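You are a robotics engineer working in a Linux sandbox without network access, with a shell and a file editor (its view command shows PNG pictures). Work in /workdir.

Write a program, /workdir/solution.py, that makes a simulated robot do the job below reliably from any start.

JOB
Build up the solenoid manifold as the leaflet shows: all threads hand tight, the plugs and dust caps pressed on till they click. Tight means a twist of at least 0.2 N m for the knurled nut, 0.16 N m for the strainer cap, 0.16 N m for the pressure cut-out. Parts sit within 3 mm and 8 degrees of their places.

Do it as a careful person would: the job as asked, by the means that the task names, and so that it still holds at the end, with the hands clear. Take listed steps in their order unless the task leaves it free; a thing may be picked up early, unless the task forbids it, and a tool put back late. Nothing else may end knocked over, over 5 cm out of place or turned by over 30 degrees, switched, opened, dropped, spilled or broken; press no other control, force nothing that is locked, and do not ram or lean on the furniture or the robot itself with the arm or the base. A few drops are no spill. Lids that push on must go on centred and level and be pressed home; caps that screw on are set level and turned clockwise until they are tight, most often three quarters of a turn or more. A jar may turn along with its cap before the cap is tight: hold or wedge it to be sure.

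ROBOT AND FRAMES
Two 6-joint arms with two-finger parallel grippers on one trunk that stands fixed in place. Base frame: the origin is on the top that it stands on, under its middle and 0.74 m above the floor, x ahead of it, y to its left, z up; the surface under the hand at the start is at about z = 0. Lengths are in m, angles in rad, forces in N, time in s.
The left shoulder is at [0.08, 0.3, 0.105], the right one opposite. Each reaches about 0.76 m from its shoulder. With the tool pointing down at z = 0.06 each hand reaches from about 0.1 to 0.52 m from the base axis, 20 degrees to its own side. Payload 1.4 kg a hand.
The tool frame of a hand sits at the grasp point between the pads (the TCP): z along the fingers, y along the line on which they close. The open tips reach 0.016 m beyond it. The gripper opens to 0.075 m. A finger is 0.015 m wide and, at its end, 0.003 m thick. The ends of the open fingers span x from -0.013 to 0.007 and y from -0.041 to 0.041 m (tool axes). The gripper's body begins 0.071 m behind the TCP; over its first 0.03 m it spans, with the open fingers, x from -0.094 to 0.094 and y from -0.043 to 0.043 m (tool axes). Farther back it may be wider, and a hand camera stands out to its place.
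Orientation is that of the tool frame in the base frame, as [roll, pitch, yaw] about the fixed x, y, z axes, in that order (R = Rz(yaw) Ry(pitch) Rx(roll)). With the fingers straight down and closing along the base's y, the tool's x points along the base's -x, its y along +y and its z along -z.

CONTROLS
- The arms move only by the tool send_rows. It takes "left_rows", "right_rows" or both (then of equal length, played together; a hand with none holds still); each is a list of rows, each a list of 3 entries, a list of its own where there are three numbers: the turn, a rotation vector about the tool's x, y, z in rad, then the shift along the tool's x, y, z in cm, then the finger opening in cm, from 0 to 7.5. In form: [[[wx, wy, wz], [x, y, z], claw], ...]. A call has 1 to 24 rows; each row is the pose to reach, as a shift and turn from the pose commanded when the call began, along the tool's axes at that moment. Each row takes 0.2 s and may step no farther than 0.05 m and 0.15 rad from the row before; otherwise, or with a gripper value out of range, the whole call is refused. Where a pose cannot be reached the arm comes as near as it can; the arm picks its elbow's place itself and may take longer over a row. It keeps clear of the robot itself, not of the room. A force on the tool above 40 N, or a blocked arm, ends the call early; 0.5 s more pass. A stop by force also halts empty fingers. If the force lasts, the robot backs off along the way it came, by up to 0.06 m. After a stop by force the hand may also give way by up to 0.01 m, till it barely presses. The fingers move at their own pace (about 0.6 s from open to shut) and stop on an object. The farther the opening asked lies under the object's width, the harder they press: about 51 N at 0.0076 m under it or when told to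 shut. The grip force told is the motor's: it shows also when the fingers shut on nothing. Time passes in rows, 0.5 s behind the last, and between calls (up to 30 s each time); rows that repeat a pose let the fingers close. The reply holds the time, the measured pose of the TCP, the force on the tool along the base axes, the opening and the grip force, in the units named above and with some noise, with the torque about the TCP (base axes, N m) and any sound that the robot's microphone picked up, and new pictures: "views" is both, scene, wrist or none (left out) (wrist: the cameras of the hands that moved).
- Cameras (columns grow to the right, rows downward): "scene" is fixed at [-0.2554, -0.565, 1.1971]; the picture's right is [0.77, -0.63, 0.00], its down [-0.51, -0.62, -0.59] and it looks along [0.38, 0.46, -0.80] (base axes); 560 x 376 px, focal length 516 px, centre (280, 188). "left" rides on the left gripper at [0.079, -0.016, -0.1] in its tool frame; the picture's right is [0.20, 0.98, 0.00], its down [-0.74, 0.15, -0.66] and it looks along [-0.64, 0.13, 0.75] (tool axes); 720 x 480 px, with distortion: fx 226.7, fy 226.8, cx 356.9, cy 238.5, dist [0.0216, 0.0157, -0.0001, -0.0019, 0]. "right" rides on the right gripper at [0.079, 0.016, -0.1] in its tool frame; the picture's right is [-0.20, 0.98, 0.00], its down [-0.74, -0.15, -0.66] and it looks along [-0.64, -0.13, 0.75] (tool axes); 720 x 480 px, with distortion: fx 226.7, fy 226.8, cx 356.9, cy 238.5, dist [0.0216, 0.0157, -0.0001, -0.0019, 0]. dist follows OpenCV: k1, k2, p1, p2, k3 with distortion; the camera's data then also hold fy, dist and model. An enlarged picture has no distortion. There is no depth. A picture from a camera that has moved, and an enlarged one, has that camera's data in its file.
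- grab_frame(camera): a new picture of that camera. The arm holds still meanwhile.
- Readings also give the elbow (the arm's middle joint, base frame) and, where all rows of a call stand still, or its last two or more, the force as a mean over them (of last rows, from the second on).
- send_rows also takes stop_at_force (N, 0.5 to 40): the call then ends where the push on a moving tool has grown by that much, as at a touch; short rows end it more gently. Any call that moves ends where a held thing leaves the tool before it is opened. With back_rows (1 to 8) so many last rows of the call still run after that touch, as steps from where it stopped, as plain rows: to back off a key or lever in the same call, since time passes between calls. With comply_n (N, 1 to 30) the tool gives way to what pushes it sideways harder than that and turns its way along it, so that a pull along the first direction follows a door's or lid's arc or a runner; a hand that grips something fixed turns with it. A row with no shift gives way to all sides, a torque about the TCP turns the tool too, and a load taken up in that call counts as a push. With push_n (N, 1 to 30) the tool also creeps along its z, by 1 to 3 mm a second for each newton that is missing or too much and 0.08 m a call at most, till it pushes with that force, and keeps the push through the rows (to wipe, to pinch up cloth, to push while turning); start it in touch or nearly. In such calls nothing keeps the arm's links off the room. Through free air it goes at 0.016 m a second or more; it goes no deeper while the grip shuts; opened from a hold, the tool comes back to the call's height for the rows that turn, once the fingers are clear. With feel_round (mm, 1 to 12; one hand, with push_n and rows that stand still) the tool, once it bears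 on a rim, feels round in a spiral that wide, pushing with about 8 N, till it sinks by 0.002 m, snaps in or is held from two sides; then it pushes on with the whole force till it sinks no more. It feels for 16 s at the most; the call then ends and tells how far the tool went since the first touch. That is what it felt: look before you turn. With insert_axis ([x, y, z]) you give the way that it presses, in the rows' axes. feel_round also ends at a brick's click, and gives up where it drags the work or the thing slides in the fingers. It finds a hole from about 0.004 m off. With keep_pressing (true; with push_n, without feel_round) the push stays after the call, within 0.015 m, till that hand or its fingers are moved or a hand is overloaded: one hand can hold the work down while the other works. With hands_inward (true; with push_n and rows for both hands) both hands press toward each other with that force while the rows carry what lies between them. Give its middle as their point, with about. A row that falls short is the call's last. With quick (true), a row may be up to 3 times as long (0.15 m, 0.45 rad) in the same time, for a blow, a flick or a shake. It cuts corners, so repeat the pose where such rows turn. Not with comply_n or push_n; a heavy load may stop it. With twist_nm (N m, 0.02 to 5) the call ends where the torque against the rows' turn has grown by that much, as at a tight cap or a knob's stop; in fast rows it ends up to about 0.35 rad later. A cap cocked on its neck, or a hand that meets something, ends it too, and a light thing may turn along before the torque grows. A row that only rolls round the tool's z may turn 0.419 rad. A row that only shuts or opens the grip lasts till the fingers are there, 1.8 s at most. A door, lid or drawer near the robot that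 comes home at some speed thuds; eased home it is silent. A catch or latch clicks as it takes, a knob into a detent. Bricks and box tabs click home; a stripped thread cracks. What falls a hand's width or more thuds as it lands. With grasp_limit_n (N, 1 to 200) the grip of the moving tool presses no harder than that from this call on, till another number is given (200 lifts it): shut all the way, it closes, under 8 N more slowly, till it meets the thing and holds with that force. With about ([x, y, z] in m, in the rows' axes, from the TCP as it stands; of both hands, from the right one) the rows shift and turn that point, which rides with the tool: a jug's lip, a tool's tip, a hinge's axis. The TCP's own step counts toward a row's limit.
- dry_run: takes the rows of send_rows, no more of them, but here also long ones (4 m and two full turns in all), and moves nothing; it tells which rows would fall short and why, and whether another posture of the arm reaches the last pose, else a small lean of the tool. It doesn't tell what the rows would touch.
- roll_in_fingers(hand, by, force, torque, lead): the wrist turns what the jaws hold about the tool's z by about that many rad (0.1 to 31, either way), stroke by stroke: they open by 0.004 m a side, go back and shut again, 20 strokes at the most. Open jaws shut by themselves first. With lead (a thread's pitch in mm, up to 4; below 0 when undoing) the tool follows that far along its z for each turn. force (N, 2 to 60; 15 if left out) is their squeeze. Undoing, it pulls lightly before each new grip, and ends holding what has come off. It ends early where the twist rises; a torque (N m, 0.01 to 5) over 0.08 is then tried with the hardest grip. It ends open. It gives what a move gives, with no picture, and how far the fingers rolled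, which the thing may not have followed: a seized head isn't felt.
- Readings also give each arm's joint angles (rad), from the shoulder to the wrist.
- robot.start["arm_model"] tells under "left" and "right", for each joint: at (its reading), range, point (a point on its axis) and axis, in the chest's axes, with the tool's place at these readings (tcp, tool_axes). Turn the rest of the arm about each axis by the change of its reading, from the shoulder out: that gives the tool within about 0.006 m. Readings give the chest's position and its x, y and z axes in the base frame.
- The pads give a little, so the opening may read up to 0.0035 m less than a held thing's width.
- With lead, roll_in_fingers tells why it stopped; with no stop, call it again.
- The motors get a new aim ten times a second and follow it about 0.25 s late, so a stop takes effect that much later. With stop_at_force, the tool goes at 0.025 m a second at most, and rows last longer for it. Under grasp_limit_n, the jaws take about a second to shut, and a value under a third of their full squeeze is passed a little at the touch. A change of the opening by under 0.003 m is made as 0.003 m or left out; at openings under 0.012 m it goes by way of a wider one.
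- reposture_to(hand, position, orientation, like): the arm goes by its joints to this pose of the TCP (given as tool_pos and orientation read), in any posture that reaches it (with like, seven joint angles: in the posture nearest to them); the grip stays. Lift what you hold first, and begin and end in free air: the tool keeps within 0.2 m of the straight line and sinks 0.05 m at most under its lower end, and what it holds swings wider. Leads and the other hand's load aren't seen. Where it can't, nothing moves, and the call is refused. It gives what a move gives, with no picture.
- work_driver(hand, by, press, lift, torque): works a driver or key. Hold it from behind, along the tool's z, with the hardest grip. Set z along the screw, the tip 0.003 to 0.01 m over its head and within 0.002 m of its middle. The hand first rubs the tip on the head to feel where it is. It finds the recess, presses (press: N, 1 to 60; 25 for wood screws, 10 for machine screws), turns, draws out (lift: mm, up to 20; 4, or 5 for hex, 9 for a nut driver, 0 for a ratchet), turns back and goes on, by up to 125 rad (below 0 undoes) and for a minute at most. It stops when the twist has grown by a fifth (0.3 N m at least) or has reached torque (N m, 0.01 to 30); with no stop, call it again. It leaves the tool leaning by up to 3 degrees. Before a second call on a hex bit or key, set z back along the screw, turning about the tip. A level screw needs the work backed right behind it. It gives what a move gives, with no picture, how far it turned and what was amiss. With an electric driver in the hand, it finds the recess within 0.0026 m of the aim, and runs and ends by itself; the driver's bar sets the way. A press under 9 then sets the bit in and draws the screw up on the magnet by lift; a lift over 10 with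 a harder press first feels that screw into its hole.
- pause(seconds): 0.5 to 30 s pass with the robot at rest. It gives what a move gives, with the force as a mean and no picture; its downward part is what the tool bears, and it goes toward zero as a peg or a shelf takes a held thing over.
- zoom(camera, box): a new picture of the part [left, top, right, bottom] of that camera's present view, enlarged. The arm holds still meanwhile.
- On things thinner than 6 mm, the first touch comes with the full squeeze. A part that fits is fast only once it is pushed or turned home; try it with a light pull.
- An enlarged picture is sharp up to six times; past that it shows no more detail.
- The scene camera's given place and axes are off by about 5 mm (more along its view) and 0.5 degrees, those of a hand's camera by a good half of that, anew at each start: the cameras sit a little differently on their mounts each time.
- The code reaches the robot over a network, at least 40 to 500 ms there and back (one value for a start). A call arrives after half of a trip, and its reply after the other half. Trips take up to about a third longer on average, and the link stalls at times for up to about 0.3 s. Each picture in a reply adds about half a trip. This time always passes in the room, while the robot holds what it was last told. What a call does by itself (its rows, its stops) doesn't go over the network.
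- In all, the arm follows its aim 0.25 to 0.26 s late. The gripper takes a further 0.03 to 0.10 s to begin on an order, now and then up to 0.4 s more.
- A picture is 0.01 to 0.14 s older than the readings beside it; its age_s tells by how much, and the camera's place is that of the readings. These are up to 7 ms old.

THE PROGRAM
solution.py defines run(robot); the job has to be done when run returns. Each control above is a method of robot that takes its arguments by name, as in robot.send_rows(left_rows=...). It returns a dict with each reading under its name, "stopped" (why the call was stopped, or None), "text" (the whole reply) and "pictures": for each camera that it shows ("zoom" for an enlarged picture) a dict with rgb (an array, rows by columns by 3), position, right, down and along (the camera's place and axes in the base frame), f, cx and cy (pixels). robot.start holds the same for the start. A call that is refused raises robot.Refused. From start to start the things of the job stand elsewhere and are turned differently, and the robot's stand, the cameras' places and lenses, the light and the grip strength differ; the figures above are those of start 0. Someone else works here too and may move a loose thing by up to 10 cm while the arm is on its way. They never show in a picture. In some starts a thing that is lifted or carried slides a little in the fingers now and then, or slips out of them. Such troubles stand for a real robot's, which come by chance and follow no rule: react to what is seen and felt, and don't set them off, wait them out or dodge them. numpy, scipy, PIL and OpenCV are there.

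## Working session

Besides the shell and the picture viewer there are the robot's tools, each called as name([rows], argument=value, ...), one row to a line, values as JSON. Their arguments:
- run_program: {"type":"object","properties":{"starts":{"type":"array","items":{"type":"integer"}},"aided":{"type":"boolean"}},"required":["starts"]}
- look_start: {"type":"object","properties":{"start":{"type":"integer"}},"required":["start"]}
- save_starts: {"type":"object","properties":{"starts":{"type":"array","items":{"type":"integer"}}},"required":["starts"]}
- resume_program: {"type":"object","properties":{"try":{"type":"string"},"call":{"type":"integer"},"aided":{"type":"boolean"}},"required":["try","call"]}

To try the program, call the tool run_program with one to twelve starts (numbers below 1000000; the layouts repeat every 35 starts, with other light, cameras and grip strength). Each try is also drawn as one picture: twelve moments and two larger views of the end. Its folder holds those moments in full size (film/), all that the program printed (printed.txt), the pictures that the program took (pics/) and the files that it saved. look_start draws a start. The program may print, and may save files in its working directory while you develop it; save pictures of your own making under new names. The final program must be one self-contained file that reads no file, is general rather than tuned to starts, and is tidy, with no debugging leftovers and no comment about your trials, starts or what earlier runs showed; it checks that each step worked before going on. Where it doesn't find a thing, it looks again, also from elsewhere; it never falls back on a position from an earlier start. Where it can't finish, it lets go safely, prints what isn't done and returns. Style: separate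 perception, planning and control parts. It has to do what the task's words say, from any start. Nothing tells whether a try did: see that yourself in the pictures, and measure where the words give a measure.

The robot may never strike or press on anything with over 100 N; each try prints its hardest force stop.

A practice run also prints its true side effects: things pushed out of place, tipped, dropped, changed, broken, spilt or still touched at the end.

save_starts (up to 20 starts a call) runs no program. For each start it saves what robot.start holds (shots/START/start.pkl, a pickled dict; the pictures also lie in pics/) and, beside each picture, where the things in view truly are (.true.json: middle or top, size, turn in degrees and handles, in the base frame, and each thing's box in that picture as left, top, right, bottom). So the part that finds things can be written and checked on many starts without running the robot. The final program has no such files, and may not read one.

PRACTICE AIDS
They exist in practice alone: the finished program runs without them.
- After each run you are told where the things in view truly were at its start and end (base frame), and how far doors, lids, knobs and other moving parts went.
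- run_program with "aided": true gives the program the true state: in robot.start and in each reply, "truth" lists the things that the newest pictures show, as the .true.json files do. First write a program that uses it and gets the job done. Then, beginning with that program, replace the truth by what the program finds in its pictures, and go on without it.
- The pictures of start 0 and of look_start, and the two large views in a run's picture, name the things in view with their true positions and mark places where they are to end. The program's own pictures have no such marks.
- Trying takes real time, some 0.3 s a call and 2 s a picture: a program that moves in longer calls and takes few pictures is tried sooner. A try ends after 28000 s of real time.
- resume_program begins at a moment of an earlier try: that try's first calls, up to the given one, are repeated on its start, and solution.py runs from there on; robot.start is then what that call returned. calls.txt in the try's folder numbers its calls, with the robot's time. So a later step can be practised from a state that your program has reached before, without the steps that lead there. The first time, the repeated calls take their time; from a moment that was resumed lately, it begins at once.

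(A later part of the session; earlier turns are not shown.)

```bash
cd /workdir && cat src/j_job.py
```

```text
# =====================================================================================================================
# The job: looking round, handling the parts, and the order of work
# =====================================================================================================================


class Scout:
    """Takes the cameras to where they see what is needed."""

    NEAR, FAR = (0.06, 0.09, 0.12), (0.14, 0.18, 0.22)

    def __init__(self, robot, world):
        self.robot, self.world, self.eyes = robot, world, Eyes(robot, world)
        self.finder = Finder(self.eyes)
        self.arms = {side: Arm(robot, world, side) for side in SIDES}

    def park(self, *sides):
        for side in sides:
            if np.abs(self.arms[side].joints - PARKED).max() > 0.1:
                self.arms[side].travel(PARKED)

    def arm(self, side):
        """An arm to work with, once the other is out of its way."""
        self.park(other_side(side))
        return self.arms[side]

    def look_with(self, side, point, distances, near, without=None):
        """Brings an empty hand's camera to where it sees a point; tells whether there is such a place."""
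        for joints in itertools.islice(viewpoints(self.world, side, point, distances, near, without), 4):
            with contextlib.suppress(Trouble):
                self.arm(side).travel(joints, WIDEST)
                return True
        return False

    def look_at(self, point, distances, without=None, span=None, roll=0.0):
        """A picture of a point, or None, from the nearer hand that can get there; roll asks for another side."""
        for side in sorted(SIDES, key=lambda side: np.linalg.norm(point[:2] - self.world.models[side].chain.base)):
            near = self.arms[side].joints.copy()
            near[5] -= np.copysign(roll, near[5])
            if self.look_with(side, point, distances, near, without):
                return self.eyes.take(side, point if span else None, span)
        return None

    def prepare(self):
        """Finds the manifold and the leaflet, learns the arms' errors from them, and looks for the parts."""
        world, eyes = self.world, self.eyes
        for view in self.overviews():
            if eyes.find_manifold(view):
                eyes.find_leaflet(view)
                break
        else:
            raise Trouble("the manifold is not to be found")
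        self.park(*SIDES)
        if not world.leaflet.parent:
            eyes.find_leaflet(eyes.take("scene"))
        eyes.measure_thing(eyes.take("scene", world.frame(world.manifold)[:3, 3], 0.5), world.manifold)
        for side in SIDES:
            self.calibrate(side)
        self.search(lambda: not world.missing())

    def overviews(self):
        yield self.eyes.adopt("scene", self.robot.start["pictures"]["scene"])
        self.park(*SIDES)
        yield self.eyes.take("scene")
        for side in SIDES:
            self.arm(side).travel(FOLDED - [0, 0.1, 0.3, 0, 0, 0])
            yield self.eyes.take(side)

    def calibrate(self, side):
        world, eyes = self.world, self.eyes
        for x, distances, roll in ((0, (0.2, 0.25, 0.3), 0), (-0.06, (0.1, 0.15, 0.2, 0.3), 1.2),
                                   (0.06, (0.1, 0.15, 0.2, 0.3), -1.2)):
            point = apply(world.frame(world.manifold), (x, 0, 0.04))
            if self.look_with(side, point, distances, np.r_[self.arms[side].joints[0], FOLDED[1:5], roll], world.manifold):
                view = eyes.take(side)
                eyes.measure_fingers(view)
                eyes.measure_thing(view, world.manifold, retries=10)

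    def search(self, content, thorough=False):
        """Looks for the missing parts from one place after another, until content() says that it may stop."""
        for views, perched in self.sweeps(thorough):
            self.finder.detect(list(filter(None, views)), perched)
            if content():
                break

    def sweeps(self, thorough):
        """Views of where parts were last, of the whole bench, of what that left hidden, and of all from close by."""
        world, finder = self.world, self.finder
        places = [part.last_place for part in world.missing() if part.last_place is not None]
        centre = places[-1] if places else world.frame(world.manifold)[:3, 3]
        finder.restart()
        for place in places:
            yield [self.look_at(place, self.FAR)], False
        self.park(*SIDES)
        yield self.eyes.tiles("scene", 3), False
        for spot in itertools.islice(finder.spots(centre), 16):
            yield [self.look_at(spot, self.FAR)], False
        if thorough:
            for part in world.loose(centre):
                world.lose(part)
            finder.restart()
            for spot in itertools.islice(finder.spots(centre), 60):
                yield [self.look_at(spot, self.NEAR)], True

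    def inspect(self, part, hold=None):
        """Measures a loose part and its neighbours from close by, if it can with the hand that is to take it."""
        world, middle = self.world, self.world.middle(part)
        if hold and self.look_with(hold.side, middle, self.NEAR, self.arms[hold.side].joints_for(hold.tool)[0], part):
            view = self.eyes.take(hold.side, middle, 0.2)
        else:
            view = self.look_at(middle, self.NEAR + self.FAR, part, 0.2)
        if view and not self.finder.confirm(view, part):
            raise Trouble(f"the {part.kind.name} is not where it was")
        for other in world.loose(middle, 0.08) if view else ():
            if other is not part:
                self.finder.check(view, other)
        if view and world.missing():
            self.finder.detect([view])

    def sight_held(self, side, part, step):
        """Measures how a part sits in the hand, and how it lies to a step's seat; tells whether it was seen."""
        world, eyes = self.world, self.eyes
        view = eyes.take(side, world.middle(part), 0.18)
        if step:
            eyes.measure_thing(view, world.manifold)
            for coil in COIL_STEPS:
                if world.mounted(coil) and (coil is step.base or coil.place == step.place):
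                    eyes.measure_thing(view, world.mounted(coil))
        return self.finder.confirm_held(view, part)

    def seat_views(self, part, side=None):
        """Pictures of a part on its seat: from where a hand is, if one is named, and then from other sides."""
        middle = self.world.middle(part)
        if side:
            yield self.eyes.take(side, middle, 0.2)
        for rise in (10 * MM, 30 * MM):
            if view := self.look_at(middle + rise * Z, self.NEAR, part, 0.2, roll=1.5):
                yield view

    def looks_seated(self, side, part):
        """Whether a part that was just put on is as low as it should be; one that is not there is trouble."""
        world, absent = self.world, False
        for view in self.seat_views(part, side):
            if self.finder.confirm_mounted(view, part):
                doubt = np.sqrt(world.belief.spread(world.belief.pose(part))[2, 2])
                return world.belief.values[part][2, 3] < (part.step.seat + 2.5) * MM + 2 * doubt
            absent |= self.finder.absent(view, part)
        if absent:
            world.lose(part)
            raise Trouble(f"the {part.kind.name} did not stay on its seat")
        return True

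    def search_seat(self, part, step):
        """Looks whether a missing part has stayed behind on a step's seat."""
        self.world.mount(part, step, 4 * MM)
        if not any(self.finder.confirm_mounted(view, part) and self.finder.presence(view, part) > 0.2
                   for view in self.seat_views(part)):
            part.parent = part.step = None

    def review(self):
        """Looks over the finished manifold; an outer part that is plainly gone counts as missing."""
        world = self.world
        for x in (HOUSING, 0, NIPPLE):
            view = self.look_at(apply(world.frame(world.manifold), np.array([x, 0, 120]) * MM), self.NEAR, span=0.3)
            if view and self.eyes.measure_thing(view, world.manifold):
                for part in world.parts:
                    if part.step and part.step.method != "slide":
                        self.finder.check(view, part)


class Handler:
    """Moves parts about, one grasp, carry or set-down at a time, and plans anew after each."""

    def __init__(self, scout):
        self.scout, self.world, self.eyes, self.arms = scout, scout.world, scout.eyes, scout.arms
        self.failed_holds = []

    @contextlib.contextmanager
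    def trying(self, hold):
        """The arm for a hold, which is noted if it leads to trouble."""
        try:
            yield self.scout.arm(hold.side)
        except Trouble:
            self.failed_holds.append(hold)
            raise

    def next_hold(self, part, step):
        holds = Router(self.world, part, self.failed_holds).plan(step)
        if not holds and self.failed_holds:
            holds = Router(self.world, part).plan(step)
        if not holds:
            if step:
                self.make_room(part, step)
            raise Trouble(f"no hand can get at the {part.kind.name} and bring it to its place")
        return holds[0]

    def bring(self, part, step):
        """Makes one move toward a step's seat or, with no step, a free place; gives the hold once the part is there."""
        hold = self.next_hold(part, step)
        if part.parent == "bench":
            self.scout.inspect(part, hold)
            hold = self.next_hold(part, step)
        if part.parent not in SIDES:
            stays = part.step and part.step.method != "slide"
            self.grasp(part, hold)
            if not stays:
                self.arms[hold.side].rise(HOVER)
                return None
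        elif not self.carry(part, hold):
            return None
        elif not hold.station.step:
            self.set_down(part, hold)
        return hold if hold.station.step is step else None

    def grasp(self, part, hold):
        """Comes down on a part, with a last look from just over it, and grips it."""
        world = self.world
        lift = max(hold.station.frame[2, 3] + hold.station.lift - world.frame(part)[2, 3], 15 * MM)

        def aim(height):
            return shifted(world.frame(part) @ hold.spin @ hold.grasp.frame, height * Z)

        with self.trying(hold) as arm:
            top = apply(world.frame(part), part.kind.hull.corners)[:, 2].max()
            clear = np.clip(top + 7 * MM - apply(aim(0), TIP * Z)[2], 15 * MM, lift)
            arm.travel(arm.joints_for(aim(lift))[0], hold.opening)
            for height in (lift, clear):
                planned = world.middle(part)
                self.scout.finder.check(self.eyes.take(arm.side, planned, 0.17), part)
                if part.parent is None or np.linalg.norm(world.middle(part) - planned) > 6 * MM:
                    raise Trouble(f"the {part.kind.name} has moved")
                arm.settle(aim(clear), 1.5 * MM, tries=2)
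            try:
                arm.settle(aim(3 * MM), 1.5 * MM, 0.008, 1)
                if arm.tool[2, 3] > aim(7 * MM)[2, 3]:
                    raise Trouble(f"the fingers do not get down beside the {part.kind.name}")
                arm.settle(aim(0), 0.7 * MM, 0.004, 2)
                arm.grip(part.kind.squeeze)
                if not arm.holds(hold.grasp.width):
                    raise Trouble(f"the {part.kind.name} was not gripped well")
            except Trouble:
                arm.release(hold.opening)
                arm.rise(lift)
                raise
            world.attach(part, hold)

    def carry(self, part, hold):
        """Takes a held part to over a station; tells whether it still sits in the hand as planned."""
        world, step = self.world, hold.station.step
        with self.trying(hold) as arm:
            arm.travel(arm.joints_for(shifted(hold.tool, hold.station.lift * Z))[0])
            if step:
                self.eyes.measure_thing(self.eyes.take(arm.side), world.manifold, retries=4)
                if step.base and world.mounted(step.base):
                    world.mount(world.mounted(step.base), step.base, 1 * MM)
            if not self.scout.sight_held(arm.side, part, step) and step and len(self.failed_holds) < 2:
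                raise Trouble(f"the {part.kind.name} is not to be seen in the hand")
        return world.sits_as(part, hold.grasp)

    def set_down(self, part, hold):
        frame = hold.station.frame
        tool = frame @ hold.spin @ inv(self.world.belief.values[part])
        with self.trying(hold) as arm:
            arm.settle(shifted(tool, 6 * MM * Z), 1.2 * MM, 0.008, 2)
            if arm.tool[2, 3] > tool[2, 3] + 11 * MM:
                arm.rise(HOVER)
                raise Trouble(f"something lies where the {part.kind.name} was to go")
            arm.glide(shifted(tool, -2 * MM * Z), 0.003)
            arm.release(hold.opening)
            frame = shifted(frame, -self.scout.finder.hovering(part.kind, frame) * Z)
            self.world.put(part, "bench", frame, resting_spread(frame, part.kind, 3 * MM, 5 * DEG))
            arm.rise(HOVER)

    def fit_on(self, part, hold):
        """Puts a held part on its seat, fastens it and lets go; tells whether it felt or sounded home."""
        step = hold.station.step
        with self.trying(hold) as arm:
            seating = Seating(arm, part, hold)
            fresh = seating.height > step.mouth + 3
            try:
                if fresh:
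                    seating.hover(6, 1 * MM)
                    self.scout.sight_held(arm.side, part, step)
                    seating.hover(3, 0.5 * MM)
                    seating.lower(max(step.mouth - 4, step.rest))
                    self.scout.sight_held(arm.side, part, step)
                    if not seating.entered():
                        raise Trouble(f"the {part.kind.name} has shifted between the fingers")
                    if part.kind is RING:
                        seating.hover(-6, 0.5 * MM)
                with contextlib.suppress(Stopped if step.method == "slide" else ()):
                    seating.lower(step.rest)
            except Trouble:
                arm.rise(max(step.mouth + 10 - seating.height, 5) * MM)
                raise
            try:
                home = step.method != "slide" and (seating.screw(fresh) if step.method == "screw" else seating.press())
            finally:
                seating.leave()
            return home or (step.method == "press" and seating.poke())

    def take_stock(self):
        """Notices a part that has left a hand, and looks for what has newly gone missing."""
        world = self.world
        for side, arm in self.arms.items():
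            if part := world.held(side):
                arm.grip(part.kind.squeeze)
                if arm.holds(part.grasp.width):
                    return
                world.lose(part)
        long_gone = sum(part.last_place is None for part in world.missing())
        if len(world.missing()) > long_gone:
            self.scout.search(lambda: len(world.missing()) <= long_gone)
            for part in world.missing():
                part.last_place = None

    def clear(self, part):
        """Takes a part to a free place on the bench."""
        for _ in range(6):
            with contextlib.suppress(Trouble):
                self.take_stock()
                if part.parent is None or self.bring(part, None):
                    return

    def empty_hands(self):
        for part in filter(None, map(self.world.held, SIDES)):
            self.clear(part)

    def make_room(self, part, step):
        """For a part that cannot be brought to its seat: looks closer, then moves away what lies next to either."""
        world = self.world
        self.empty_hands()
        if part.parent == "bench":
            self.scout.inspect(part)
        if part.parent and not Router(world, part).plan(step):
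            for other in world.loose(world.middle(part), 0.1) + world.loose(world.seat(step, 0)[:3, 3], 0.1):
                if other is not part and Router(world, other).best_hold(0):
                    self.clear(other)
                    break

    def clear_ahead(self, step):
        """Moves away loose parts near a step's seat that the parts which go on before them would wall in."""
        world = self.world
        for part in world.loose(world.seat(step, 0)[:3, 3], 0.11):
            last = max(number for number, other in enumerate(STEPS) if other.kind is part.kind)
            coming = [Body(other.kind.hull, world.seat(other, other.seat))
                      for other in STEPS[:last] if not world.mounted(other)]
            if part.parent == "bench" and coming:
                now, later = Router(world, part).pick_up(), Router(world, part, extra=coming).best_hold(0)
                if now and (not later or later.cost > now.cost + 1):
                    self.clear(part)


class Job:
    """Takes the steps in their order, makes sure of each, and makes good what goes wrong."""

    MOVES, FITTINGS = 24, 4  # The most moves, good and bad, that one part gets, and the most tries at fastening it.

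    def __init__(self, robot):
        self.world = World(robot.start)
        self.scout = Scout(robot, self.world)
        self.handler, self.unconfirmed = Handler(self.scout), []

    def build(self):
        self.scout.prepare()
        for _ in range(2):
            for step in STEPS:
                if not self.world.mounted(step) and not self.do(step):
                    self.unconfirmed.append(step)
            self.scout.review()
            if all(map(self.world.mounted, STEPS)):
                break

    def do(self, step):
        """Puts one part on; tells whether it is known to be home."""
        handler, part, felt, troubles = self.handler, None, [], []
        handler.failed_holds = []
        handler.clear_ahead(step)
        for _ in range(self.MOVES):
            part = self.choose(step, part)
            try:
                if hold := handler.bring(part, step):
                    felt.append(handler.fit_on(part, hold))
                    seated = self.scout.looks_seated(hold.side, part)
                    if seated + sum(felt) >= (1 if step.method == "slide" else 2):
                        return True
                    if len(felt) >= self.FITTINGS:
                        break
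            except Trouble as trouble:
                troubles.append(trouble)
                felt = felt if self.world.mounted(step) else []
                if len(troubles) % 2 == 0:
                    handler.empty_hands()
        if not self.world.mounted(step):
            raise troubles[-1] if troubles else Trouble(f"the {step.kind.name} did not reach its seat")
        return False

    def choose(self, step, last):
        """The part to go on with: one that is in a hand, on the seat or was last handled, else the nearest of its kind."""
        world = self.world

        def stock():
            parts = [*map(world.held, SIDES), world.mounted(step), last, *world.loose(world.seat(step, 0)[:3, 3])]
            return [part for part in parts if part and part.parent and part.kind is step.kind]

        with contextlib.suppress(Trouble):
            self.handler.take_stock()
        if any(part and part.kind is not step.kind for part in map(world.held, SIDES)):
            raise Trouble("a part cannot be put down")
        if last and not last.parent:
            self.scout.search_seat(last, step)
        if not stock():
            self.scout.search(stock, thorough=True)
        if not stock():
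            raise Trouble(f"no {step.kind.name} is to be found")
        return stock()[0]

    def finish(self):
        """Puts down what is still held, takes the hands away and tells what is not done."""
        self.handler.empty_hands()
        for side, arm in self.scout.arms.items():
            with contextlib.suppress(Trouble):
                if part := self.world.held(side):
                    arm.release(WIDEST)
                    self.world.lose(part)
                self.scout.park(side)
        for number, step in enumerate(STEPS, 1):
            if not self.world.mounted(step):
                print(f"Not done: part {number}, the {step.kind.name}.")
            elif step in self.unconfirmed:
                print(f"Not known to be home: part {number}, the {step.kind.name}.")


def run(robot):
    job = Job(robot)
    try:
        job.build()
    except Trouble as trouble:
        print(f"Gave up: {trouble}.")
    finally:
        job.finish()
```

```bash
cd /workdir && cat src/g_finder.py && cat src/i_control.py
```

```text
# =====================================================================================================================
# Perception: finding the parts
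# =====================================================================================================================

CELL = 3 * MM
GRID = np.stack(np.meshgrid(np.arange(-0.15, 0.8, CELL), np.arange(-0.9, 0.9, CELL), indexing="ij"), -1)
GRID = np.dstack([GRID, np.full(GRID.shape[:2], 12 * MM)])

# The merit is the area (square mm) whose colour a part explains, and the quality that of its fit, less some doubts.
Sighting = collections.namedtuple("Sighting", "view kind frame flat merit quality fit", defaults=[0, None])


class Finder:
    """Tells which part lies where, and keeps track of how much of the bench has been looked at."""

    def __init__(self, eyes):
        self.eyes, self.world = eyes, eyes.world
        self.unseen, self.disproved = np.ones(GRID.shape[:2], bool), []

    def restart(self):
        self.unseen[:] = True

    def spots(self, centre):
        """The middles of the stretches of bench that no picture has shown, large ones near a centre first."""
        world, points = self.world, GRID.reshape(-1, 3) + 8 * MM * Z
        local = apply(inv(world.frame(world.manifold)), points)
        free = clearances([*world.hulls(), *world.fixtures(), *world.standing()], points, np.zeros(len(points)), 0.01)
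        likely = (free > 4 * MM) & (np.abs(local[:, :2] - (0, -0.03)) < (0.65, 0.35)).all(1)
        likely = np.float32(likely * np.exp(-np.linalg.norm(points - centre, axis=1) / 0.2)).reshape(GRID.shape[:2])
        while (wide := cv2.erode(likely * self.unseen, np.ones((5, 5)))).any():
            spot = GRID.reshape(-1, 3)[(cv2.GaussianBlur(wide, (0, 0), 0.04 / CELL) * (wide > 0)).argmax()]
            yield spot
            self.unseen &= np.linalg.norm(GRID - spot, axis=-1) > 0.04

    def floors(self, points):
        """The height of what lies under each point: the bench, the manifold's plate or the holder."""
        local = apply(inv(self.world.frame(self.world.manifold)), points)
        return np.max([(solid.middle[2] + solid.half[2]) * (np.abs(local - solid.middle) < solid.half)[:, :2].all(1)
                       for solid in (MANIFOLD.solids[0], HOLDER.solids[0])], axis=0)

    def hovering(self, kind, frame):
        """How far a part in a pose would be over what lies under it."""
        corners = apply(frame, kind.hull.corners)
        return (corners[:, 2] - self.floors(0.85 * corners + 0.15 * corners.mean(0))).min()

    def crowded(self, points, without, within):
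        """Whether any of the points is that near to something which a part could lean or lie on."""
        bodies = [*self.world.hulls(without=without), *self.world.fixtures()]
        return clearances(bodies, points, np.zeros(len(points)), within).min() < within

    def blots(self, view):
        """Places in a view whose colour nothing known explains, each with the colours that are found there."""
        pixels = view.project(GRID)
        distance = np.linalg.norm(GRID - view.eye, axis=-1)
        inside = view.inside(pixels) & ((GRID - view.eye) @ view.camera[:3, 2] > 0.03)
        behind, depth = np.full(inside.shape, ANY), np.zeros(inside.shape)
        depth[inside], behind[inside], _ = cast([*self.world.bodies(), *view.robot], view.eye, view.rays(pixels[inside]))
        suits = np.zeros((ANY + 1, *inside.shape), np.float32)
        suits[:, inside] = view.suits(slice(None), pixels[inside])
        known = np.max([suits[c] * cv2.dilate(np.uint8(behind == c), np.ones((3, 3))) for c in np.unique(behind)], axis=0)
        clear = inside & (depth > distance - 0.01) & (view.f / distance > 450)
        self.unseen &= ~cv2.erode(np.uint8(clear), np.ones((5, 5))).astype(bool)
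        colours = sorted({kind.colour for kind in KINDS})
        maps = np.array([cv2.GaussianBlur(suits[c] * (1 - known), (0, 0), 6 * MM / CELL) for c in colours])
        strength = maps.max(0)
        peaks = (strength == cv2.dilate(strength, np.ones((9, 9)))) & (strength > 0.15) & (depth > distance - 0.06)
        peaks = sorted(map(tuple, np.argwhere(peaks)), key=lambda peak: -strength[peak])[:20]
        return [(GRID[peak], [c for c, level in zip(colours, maps) if level[peak] > 0.4 * strength[peak]])
                for peak in peaks]

    def guesses(self, view, place, kind, rests, levels, others, reach):
        """Sightings by colour alone, for ways of resting on levels near a place; the best first."""
        sightings = []
        for rest, level in itertools.product(rests, levels):
            centre = view.on_plane(view.project(place), level + apply(rest, kind.hull.middle)[2])[0]
            found = match(view, kind.shape, resting_frames(kind, (*centre[:2], level), [rest]), others, reach)[0]
            merit = found.gain * found.quality * (found.quality > 0.5 and found.shown > 0.45)
            sightings.append(Sighting(view, kind, found.frame, rests is kind.rests, merit))
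        return sorted(sightings, key=lambda found: -found.merit)

    def judged(self, guess, without, perched):
        """A guess fitted to the edges, with less credit for a pose that is unusual or that the part could not keep."""
        view, kind, frame = guess[:3]
        spread = (resting_spread(frame, kind, 4 * MM, flat=guess.flat) + model_error(view, frame, kind.shape)
                  + spread_of(1.5 * MM, 0.5 * DEG))
        centre = pose(apply(frame, kind.hull.middle))
        starts = [centre @ pose(turn=swing * DEG * Z) @ inv(centre) @ frame for swing in (0, -5, 5)]
        found = best_fit(view, Body(kind.shape, frame), self.world.bodies(without), spread, 12, 0.65, starts, 2)
        if guess.flat:
            swing = rotvec(found.frame @ inv(frame))[2]
            frame = pose(found.frame[:3, 3] * (1, 1, 0) + frame[2, 3] * Z, rot(swing * Z) @ frame[:3, :3])
        else:
            sight = unit(apply(found.frame, kind.hull.middle) - view.eye)
            frame = shifted(found.frame, -sight / sight[2] * (not perched) * self.hovering(kind, found.frame))
        usual = guess.flat and abs(frame[2, 2] - kind.rests[0][2, 2]) < 0.1 and abs(frame[2, 1]) < 0.1
        borne = perched or abs(self.hovering(kind, frame)) < 2 * MM
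        core = apply(frame, 0.6 * kind.hull.corners + 0.4 * kind.hull.middle)
        doubts = (0.06 + 40 / guess.merit) * (not usual) + 0.15 * (not borne) + 0.3 * self.crowded(core, without, 0.1 * MM)
        return guess._replace(frame=frame, quality=(found.quality - doubts) * (found.count > 30), fit=found)

    def identify(self, view, place, kinds, reach, without=None, perched=False):
        """The part that best explains the picture near a place; a perched one may lie on top of something."""
        others, levels = self.world.bodies(without), set(self.floors(place + 0.02 * np.array([X, Y, -X, -Y, 0 * Z])))
        levels |= {0.025, 0.04, 0.055} if perched and self.crowded(place[None], without, 0.03) else set()

        def best_of(guesses):
            return max((self.judged(guess, without, perched) for guess in guesses[:8] if guess.merit > 0.5 * guesses[0].merit),
                       key=lambda found: found.quality)

        guesses = max((self.guesses(view, place, kind, kind.rests, levels, others, max(reach, 0.8 * kind.shape.radius))
                       for kind in kinds), key=lambda guesses: guesses[0].merit)
        if guesses[0].merit < 60:
            return guesses[0]
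        best = best_of(guesses)
        if best.quality < 0.55:
            corners = apply(best.frame, best.kind.hull.corners)
            guesses = self.guesses(view, corners.mean(0), best.kind, best.kind.leanings, [corners[:, 2].min()], others, reach)
            if guesses[0].merit > best.merit * 0.8:
                best = max(best, best_of(guesses), key=lambda found: found.quality)
        if best.quality > 0.2 and -best.frame[2, 2] > best.kind.lowest_up - 0.5:
            return self.right_way_round(best, without, perched)
        return best

    def right_way_round(self, found, part, perched):
        """A sighting, or the same with the part's ends swapped if that explains more; a tie goes to how it last lay."""
        middle, axis = pose(found.kind.hull.middle), self.world.frame(part)[:3, 2] if part else Z
        swapped = self.judged(found._replace(frame=found.frame @ middle @ pose(turn=np.pi * Y) @ inv(middle)), part, perched)
        lead = evidence(found.fit, swapped.fit) - evidence(swapped.fit, found.fit) + 0.015 * found.frame[:3, 2] @ axis
        return (found if lead > 0 else swapped)._replace(quality=max(found.quality, swapped.quality))

    def register(self, part, sighting):
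        """Takes a sighting as a part's pose."""
        self.world.put(part, "bench", sighting.frame, resting_spread(sighting.frame, part.kind, flat=sighting.flat))
        if not self.eyes.measure_thing(sighting.view, part, 0.35, starts=[sighting.fit.frame]):
            part.parent = None
        return part.parent is not None

    def taken(self, place):
        return clearances(self.world.hulls(), place[None], np.zeros(1), 0.01)[0] < 5 * MM

    def detect(self, views, perched=False):
        """Looks for the missing parts in views that their cameras still have; the best explanations go first."""
        wanted, places, sightings = {part.kind.colour for part in self.world.missing()}, [], []
        for view in views:
            for place, colours in self.blots(view):
                passed = places + (self.disproved if view.name == "scene" else [])
                if (wanted.intersection(colours) and not self.taken(place)
                        and all(np.linalg.norm((place - other)[:2]) > 0.015 for other in passed)):
                    places.append(place)
                    near = view if view.scale(place) > 1500 else self.eyes.take(view.name, place, 0.2)
                    kinds = [kind for kind in KINDS if kind.colour in colours]
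                    sightings.append(self.identify(near, place, kinds, 0.018, perched=perched))
        for found in sorted(sightings, key=lambda found: -found.merit * found.quality):
            part = next((part for part in self.world.missing() if part.kind is found.kind), None)
            middle = apply(found.frame, found.kind.hull.middle)
            if found.merit > 70 and not self.taken(middle):
                lenient = perched or (found.merit > 1200 and found.view.name in SIDES)
                if not (part and found.quality > (0.45 if lenient else 0.55) and self.register(part, found)):
                    self.unseen |= np.linalg.norm((GRID - middle)[..., :2], axis=-1) < 0.03

    def confirm(self, view, part):
        """Finds a loose part afresh near where it is thought to be; one that is not there counts as missing."""
        middle, reach = self.world.middle(part), np.clip(self.eyes.doubt(view, part), 0.012, 0.03)
        perched = self.hovering(part.kind, self.world.frame(part)) > 0.01
        found = self.identify(view, middle, [part.kind], reach, part, perched)
        self.world.lose(part)
        if found.quality > 0.33 and self.register(part, found):
            return True
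        self.disproved.append(middle)
        return False

    def presence(self, view, part):
        self.eyes.refresh(view)
        return presence(view, Body(part.shape, self.world.frame(part)), self.world.bodies(part))

    def absent(self, view, part):
        """Whether a view plainly shows that a part is not where it is thought to be."""
        return self.presence(view, part) < -0.2

    def check(self, view, part, **options):
        """Measures a part where it is thought to be and tells whether that worked; an absent one counts as missing."""
        if self.eyes.measure_thing(view, part, 0.45, **options):
            return True
        if self.absent(view, part):
            self.world.lose(part)
        return False

    def confirm_mounted(self, view, part):
        """Measures a part on its seat, or higher up and askew where it may have stuck."""
        world, step = self.world, part.step
        self.eyes.measure_thing(view, world.manifold)
        if self.eyes.measure_thing(view, part, 0.45, retries=6):
            return True
        world.mount(part, step, 30 * MM, 9)
        starts = [world.seat(step, height) for height in np.arange(step.seat, step.mouth + 5, 4)]
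        if self.eyes.measure_thing(view, part, 0.5, starts=starts):
            return True
        world.mount(part, step, 4 * MM)
        return False

    def confirm_held(self, view, part):
        """Measures how a part sits in the hand, also if it has slid there."""
        if self.eyes.measure_thing(view, part, 0.55):
            return True
        frame = self.world.belief.values[part]
        self.world.put(part, part.parent, frame, grip_spread(frame, 4 * MM, 8 * DEG))
        return self.eyes.measure_thing(view, part, 0.3, retries=8)
# =====================================================================================================================
# Control: moving one arm, and the moves that put a part on its seat
# =====================================================================================================================


class Trouble(Exception):
    """Something went otherwise than planned."""


class Stopped(Trouble):
    """The robot ended a move early."""


class Arm:
    """Moves an arm in true poses. Its commands lead the readings by what friction and weight hold the joints back."""

    MOST_LEAD = 0.025
    STIFFNESS = np.array([80, 90, 90, 10, 10, 10])  # N m per radian that a joint lags behind its command.
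    FULL_GRIP = 50

    def __init__(self, robot, world, side):
        self.robot, self.world, self.side, self.model = robot, world, side, world.models[side]
        self.command, self.lead, self.opening = self.joints, np.zeros(6), WIDEST
        self.doubt, self.clicked, self.reply = 0.0, False, robot.start

    @property
    def joints(self):
        return self.world.joints[self.side]

    @property
    def tool(self):
        return self.model.tool(self.joints).frame

    @property
    def gap(self):
        return self.world.gaps[self.side]

    def reading(self, name):
        return self.reply[f"{self.side}_{name}"]

    def joints_for(self, tools):
        joints, room = self.model.inverse(np.reshape(tools, (-1, 4, 4)))
        if room.min() < 0.003:
            raise Trouble("a pose is out of reach")
        return joints

    def send(self, commands, **options):
        """Plays rows of joint commands."""
        chain = self.model.chain
        commands = np.clip(commands, chain.limits[:, 0] + 0.004, chain.limits[:, 1] - 0.004)
        for rows in np.array_split(commands, 1 + (len(commands) - 1) // 24):
            steps = inv(chain.forward(self.command)) @ chain.forward(rows)
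            entries = [[rotvec(step).tolist(), (100 * step[:3, 3]).tolist(), 100 * float(self.opening)] for step in steps]
            try:
                self.reply = reply = self.robot.send_rows(**{self.side + "_rows": entries}, **options)
            except self.robot.Refused as refusal:
                raise Trouble(f"a move was refused: {refusal}") from refusal
            self.world.read(reply)
            self.command = rows[-1]
            self.clicked |= any(sound in str(reply.get("heard")) for sound in ("snap", "click"))
            if reply["stopped"] or "out of reach" in reply["text"]:
                self.command, self.lead, self.doubt = self.joints, np.zeros(6), 1.0
                raise Stopped(reply["stopped"] or "the arm fell short")

    def reckon(self):
        """After a stop the command is not known; in free air it lies close to the reading."""
        self.command = self.command + self.doubt * (self.joints - self.command)
        self.doubt /= 1 + self.doubt

    def rows_along(self, postures, paces):
        """Picks rows from close postures so that each step is allowed and moves the hand by about its pace (m)."""
        tools = self.model.chain.forward(postures)
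        shifts = np.linalg.norm(np.diff(tools[:, :3, 3], axis=0), axis=1)
        turns = Rotation.from_matrix(tools[1:, :3, :3] @ tools[:-1, :3, :3].transpose(0, 2, 1)).magnitude()
        swings = np.abs(np.diff(postures, axis=0)).max(1)
        efforts = np.max([shifts / 0.042, turns / 0.13, (shifts + 0.06 * swings) / paces], axis=0)
        efforts = np.r_[0, np.cumsum(efforts + 1e-9)]
        marks = np.linspace(0, efforts[-1], 2 + int(efforts[-1]))[1:]
        return np.array([np.interp(marks, efforts, column) for column in postures.T]).T

    def travel(self, goal, opening=None):
        """Goes to a posture along a free path, the slower the nearer it comes to anything or to its end."""
        space = Space(self.world, self.side, self.gap if opening is None else max(self.gap, opening))
        path = space.route(self.joints, goal)
        if path is None:
            raise Trouble("there is no free way")
        postures, marks = space.along(path, 0.004)
        room = np.minimum(np.interp(marks, marks[::4], space.clearance(postures[::4])), 0.6 * (marks[-1] - marks))
        postures += np.linspace(self.command - self.joints, np.zeros(6), len(postures))
        self.opening, self.lead = self.opening if opening is None else opening, np.zeros(6)
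        self.send(np.r_[self.rows_along(postures, np.clip(1.5 * room[1:], 0.012, 0.07)), [goal]],
                  **({} if opening is None else {"grasp_limit_n": self.FULL_GRIP}))
        self.reckon()

    def follow(self, tools, pace=0.012, rests=2, **options):
        """Moves the command through true poses that lie close together."""
        rows = self.rows_along(np.r_[[self.command], self.joints_for(tools) + self.lead], pace)
        self.send(np.r_[rows, rows[[-1] * rests]], **options)

    def glide(self, tool, pace=0.012, rests=2):
        """Moves the command along a straight line to a true pose."""
        start = self.model.tool(self.command - self.lead).frame
        way = difference(tool, start)
        self.follow([nudged(start, share * way) for share in np.linspace(0, 1, 12)[1:]], pace, rests)

    def correct(self, tool, within, tries):
        """In free air, makes up for the joints' lag until the tool is at a true pose to within a distance (m)."""
        for left in range(tries, -1, -1):
            self.lead = np.clip(self.command - self.joints, -self.MOST_LEAD, self.MOST_LEAD)
            if not left or np.linalg.norm(difference(tool, self.tool) * [1, 1, 0.4, 0.02, 0.02, 0.01]) < within:
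                break
            self.glide(tool, 0.004)

    def settle(self, tool, within, pace=0.012, tries=4):
        self.glide(tool, pace)
        self.correct(tool, within, tries)

    def rise(self, height):
        """Goes straight up by a height, or by as much of it as is in reach."""
        tools = np.array([shifted(self.tool, share * height * Z) for share in np.linspace(0, 1, 9)])
        reached = np.cumprod(self.model.inverse(tools)[1] > 0.005).sum()
        if reached > 1:
            self.glide(tools[reached - 1], rests=1)

    def work_fingers(self, opening, done, **options):
        self.opening = opening
        for _ in range(4):
            with contextlib.suppress(Stopped):
                self.send(self.command[None], **options)
            if done():
                break

    def grip(self, force):
        def done():
            return self.gap < 2 * MM or self.reading("finger_force") > 0.75 * min(force, 35) - 0.5

        self.work_fingers(0, done, grasp_limit_n=force)

    def release(self, opening):
        self.work_fingers(opening, lambda: self.gap > opening - 1.5 * MM)
        self.reckon()

    def holds(self, width):
        return -6.5 * MM < self.gap - width < 3 * MM

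    def push(self, point, force, rocking=0.0):
        """Leans down on a point ever harder, and then rocks to and fro (m), until something clicks; eases off again."""
        jacobian = self.model.chain.jacobian(self.joints + self.model.error(self.joints[None])[0])
        give = jacobian.T @ np.r_[-Z, np.cross(point - self.tool[:3, 3], -Z)] / self.STIFFNESS
        eased, floor = self.command, self.tool[2, 3] - 11 * MM

        def lean(*commands, pace=0.008):
            rows = self.rows_along(Space.along([self.command, *commands], 1 * MM)[0], pace)
            self.send(np.r_[rows, rows[[-1, -1]]])

        with contextlib.suppress(Stopped):
            for _ in range(7):
                missing = force - self.reading("contact_force")[2]
                if not self.clicked and missing > 2 and self.tool[2, 3] > floor:
                    lean(self.command + min(missing, 10) * give)
            for way in (X, Y) if rocking else ():
                swing = np.linalg.solve(jacobian, np.r_[rocking * way, 0, 0, 0])
                if not self.clicked:
                    lean(self.command + swing, self.command - swing, self.command, pace=0.002)
            lean(eased, pace=0.02)


class Seating:
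    """Puts a held part onto its seat. Heights are those of the part's foot over the bench, in millimetres."""

    OVERSHOOT = 3.5  # How far below a height the command goes, so that the lagging arm gets there.
    PUSH = 34  # N with which a part is pressed on at the most.
    TWIST = 0.26  # N m from which on a thread counts as tight.
    RUNNING_GRIP, WRINGING_GRIP = 30, 40  # N; the fingers slip round a part at about 0.01 N m for each.

    def __init__(self, arm, part, hold):
        self.arm, self.world, self.part, self.hold, self.step = arm, arm.world, part, hold, hold.station.step
        arm.clicked = False

    @property
    def in_hand(self):
        return self.world.belief.values[self.part]

    @property
    def height(self):
        return (self.arm.tool @ self.in_hand)[2, 3] / MM

    @property
    def turn(self):
        """How far clockwise the hand has turned from its hold."""
        return (0.6 - heading((self.arm.tool @ inv(self.tool(0)))[:, 0])) % (2 * np.pi) - 0.6

    def tool(self, height, turn=0.0):
        return self.world.seat(self.step, height) @ self.hold.spin @ pose(turn=-turn * Z) @ inv(self.in_hand)

    def entered(self):
        """Whether the part has gone over the mouth of its seat, rather than been pushed up or aside in the fingers."""
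        frame, step = inv(self.world.seat(self.step, 0)) @ self.arm.tool @ self.in_hand, self.step
        return (np.linalg.norm(frame[:2, 3]) < 4.5 * MM and frame[2, 2] > np.cos(15 * DEG)
                and (step.method != "slide" or self.height < step.mouth - 2))

    def hover(self, over, within):
        self.arm.settle(self.tool(self.step.mouth + over), within, 0.004)

    def lower(self, height):
        """Lets the part down to a height, and stirs it in growing circles where it catches."""
        start = max(self.height, height)
        for stage in np.linspace(start, height, 2 + int((start - height) / 14))[1:]:
            for radius in (0, 1.5 * MM, 3 * MM, 4.5 * MM):
                if radius:
                    self.stir(radius)
                self.arm.glide(self.tool(stage - self.OVERSHOOT), 0.003)
                if self.height < stage + 1.8:
                    break
            else:
                raise Trouble(f"the {self.part.kind.name} catches on its seat")

    def stir(self, radius):
        height, twist = self.height - self.OVERSHOOT, 0 if self.part.kind.turned else 4 * DEG
        self.arm.follow([shifted(self.tool(height, twist * np.sin(k * np.pi / 4.75)),
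                                 radius * min(1, (1 + k) / 3, (19 - k) / 3) * np.array([np.cos(k), np.sin(k), 0]))
                         for k in range(20)], 0.005)

    def press(self):
        """Presses the part on as hard as the grip bears; tells whether it clicked."""
        if not self.arm.clicked:
            thin = self.part.kind is not PLUG
            self.arm.grip(self.part.kind.squeeze if thin else 2 * self.arm.FULL_GRIP)
            self.arm.push(self.world.seat(self.step, self.height)[:3, 3], 20 if thin else self.PUSH)
        return self.arm.clicked

    def poke(self):
        """Presses the part, once it is let go, home with the shut finger tips; tells whether it clicked."""
        arm, turn = self.arm, self.arm.tool[:3, :3]
        top = self.world.seat(self.step, self.step.rest)[:3, 3] + self.part.kind.height * Z
        lowest = np.interp(turn[2, 0], [-0.05, 0.05], [FINGER_FRONT, FINGER[0][1]])
        tool = pose(top - turn @ np.array([lowest * MM, 0, TIP]), turn)
        arm.settle(shifted(tool, 7 * MM * Z), 1.5 * MM, tries=2)
        arm.grip(30)
        arm.settle(shifted(tool, 3 * MM * Z), 0.7 * MM, 0.004)
        arm.glide(shifted(tool, -self.OVERSHOOT * MM * Z), 0.003)
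        arm.push(top, self.PUSH, 6 * MM)
        arm.rise(15 * MM)
        arm.release(self.hold.opening)
        return arm.clicked

    def screw(self, fresh):
        """Turns the part stroke by stroke until it resists, and wrings it with a harder grip; tells whether it is tight.

        A fresh part that sits badly in the hand is only started on its thread, so that it can be gripped anew."""
        step, first, turned, wrung = self.step, min(self.height, self.step.rest), 0.0, False
        badly_held = fresh and not self.world.sits_as(self.part, self.part.grasp, 0.6)
        self.arm.grip(self.RUNNING_GRIP)
        while turned < (3 if badly_held else step.turn + 25):
            height = np.interp(turned + self.hold.stroke / 2, [0, step.turn], [first, step.seat])
            if turned:
                self.regrip(height, self.RUNNING_GRIP)
            resisted = self.stroke(height, self.hold.stroke, 0.01, twist_nm=self.TWIST)
            stuck, wrung = wrung and self.turn < 0.3, resisted
            turned += max(self.turn, 0.3) + 2 * resisted
            if resisted:
                # This stroke runs out without a stop, since a stop lets the hand twist back.
                self.regrip(height, self.WRINGING_GRIP)
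                if self.stroke(height, min(self.hold.stroke, 0.55), 0.003) or stuck:
                    return True
        return False

    def stroke(self, height, angle, pace, **options):
        """Turns the part clockwise with a light push; tells whether it resisted with the twist."""
        try:
            self.arm.follow([self.tool(height - 1.5, turn) for turn in np.linspace(0, angle, 24)], pace, **options)
        except Stopped as stop:
            if "torque" not in str(stop):
                raise
            return True
        return self.arm.reading("torque")[2] > self.TWIST

    def regrip(self, height, force):
        self.arm.release(self.hold.opening)
        self.arm.follow([self.tool(height, turn) for turn in np.linspace(max(self.turn, 0), 0, 24)], 0.02)
        self.arm.correct(self.tool(height), 1.2 * MM, 2)
        self.arm.grip(force)
        if not self.arm.holds(self.hold.grasp.width):
            raise Trouble(f"the {self.part.kind.name} is no longer between the fingers")

    def leave(self):
        """Lets go of the part on its seat and draws the hand out."""
        sunk = max(self.step.rest - self.height, 0) * MM
        self.arm.release(self.hold.opening)
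        self.world.mount(self.part, self.step, 4 * MM)
        self.arm.rise(self.hold.station.lift + sunk)
```

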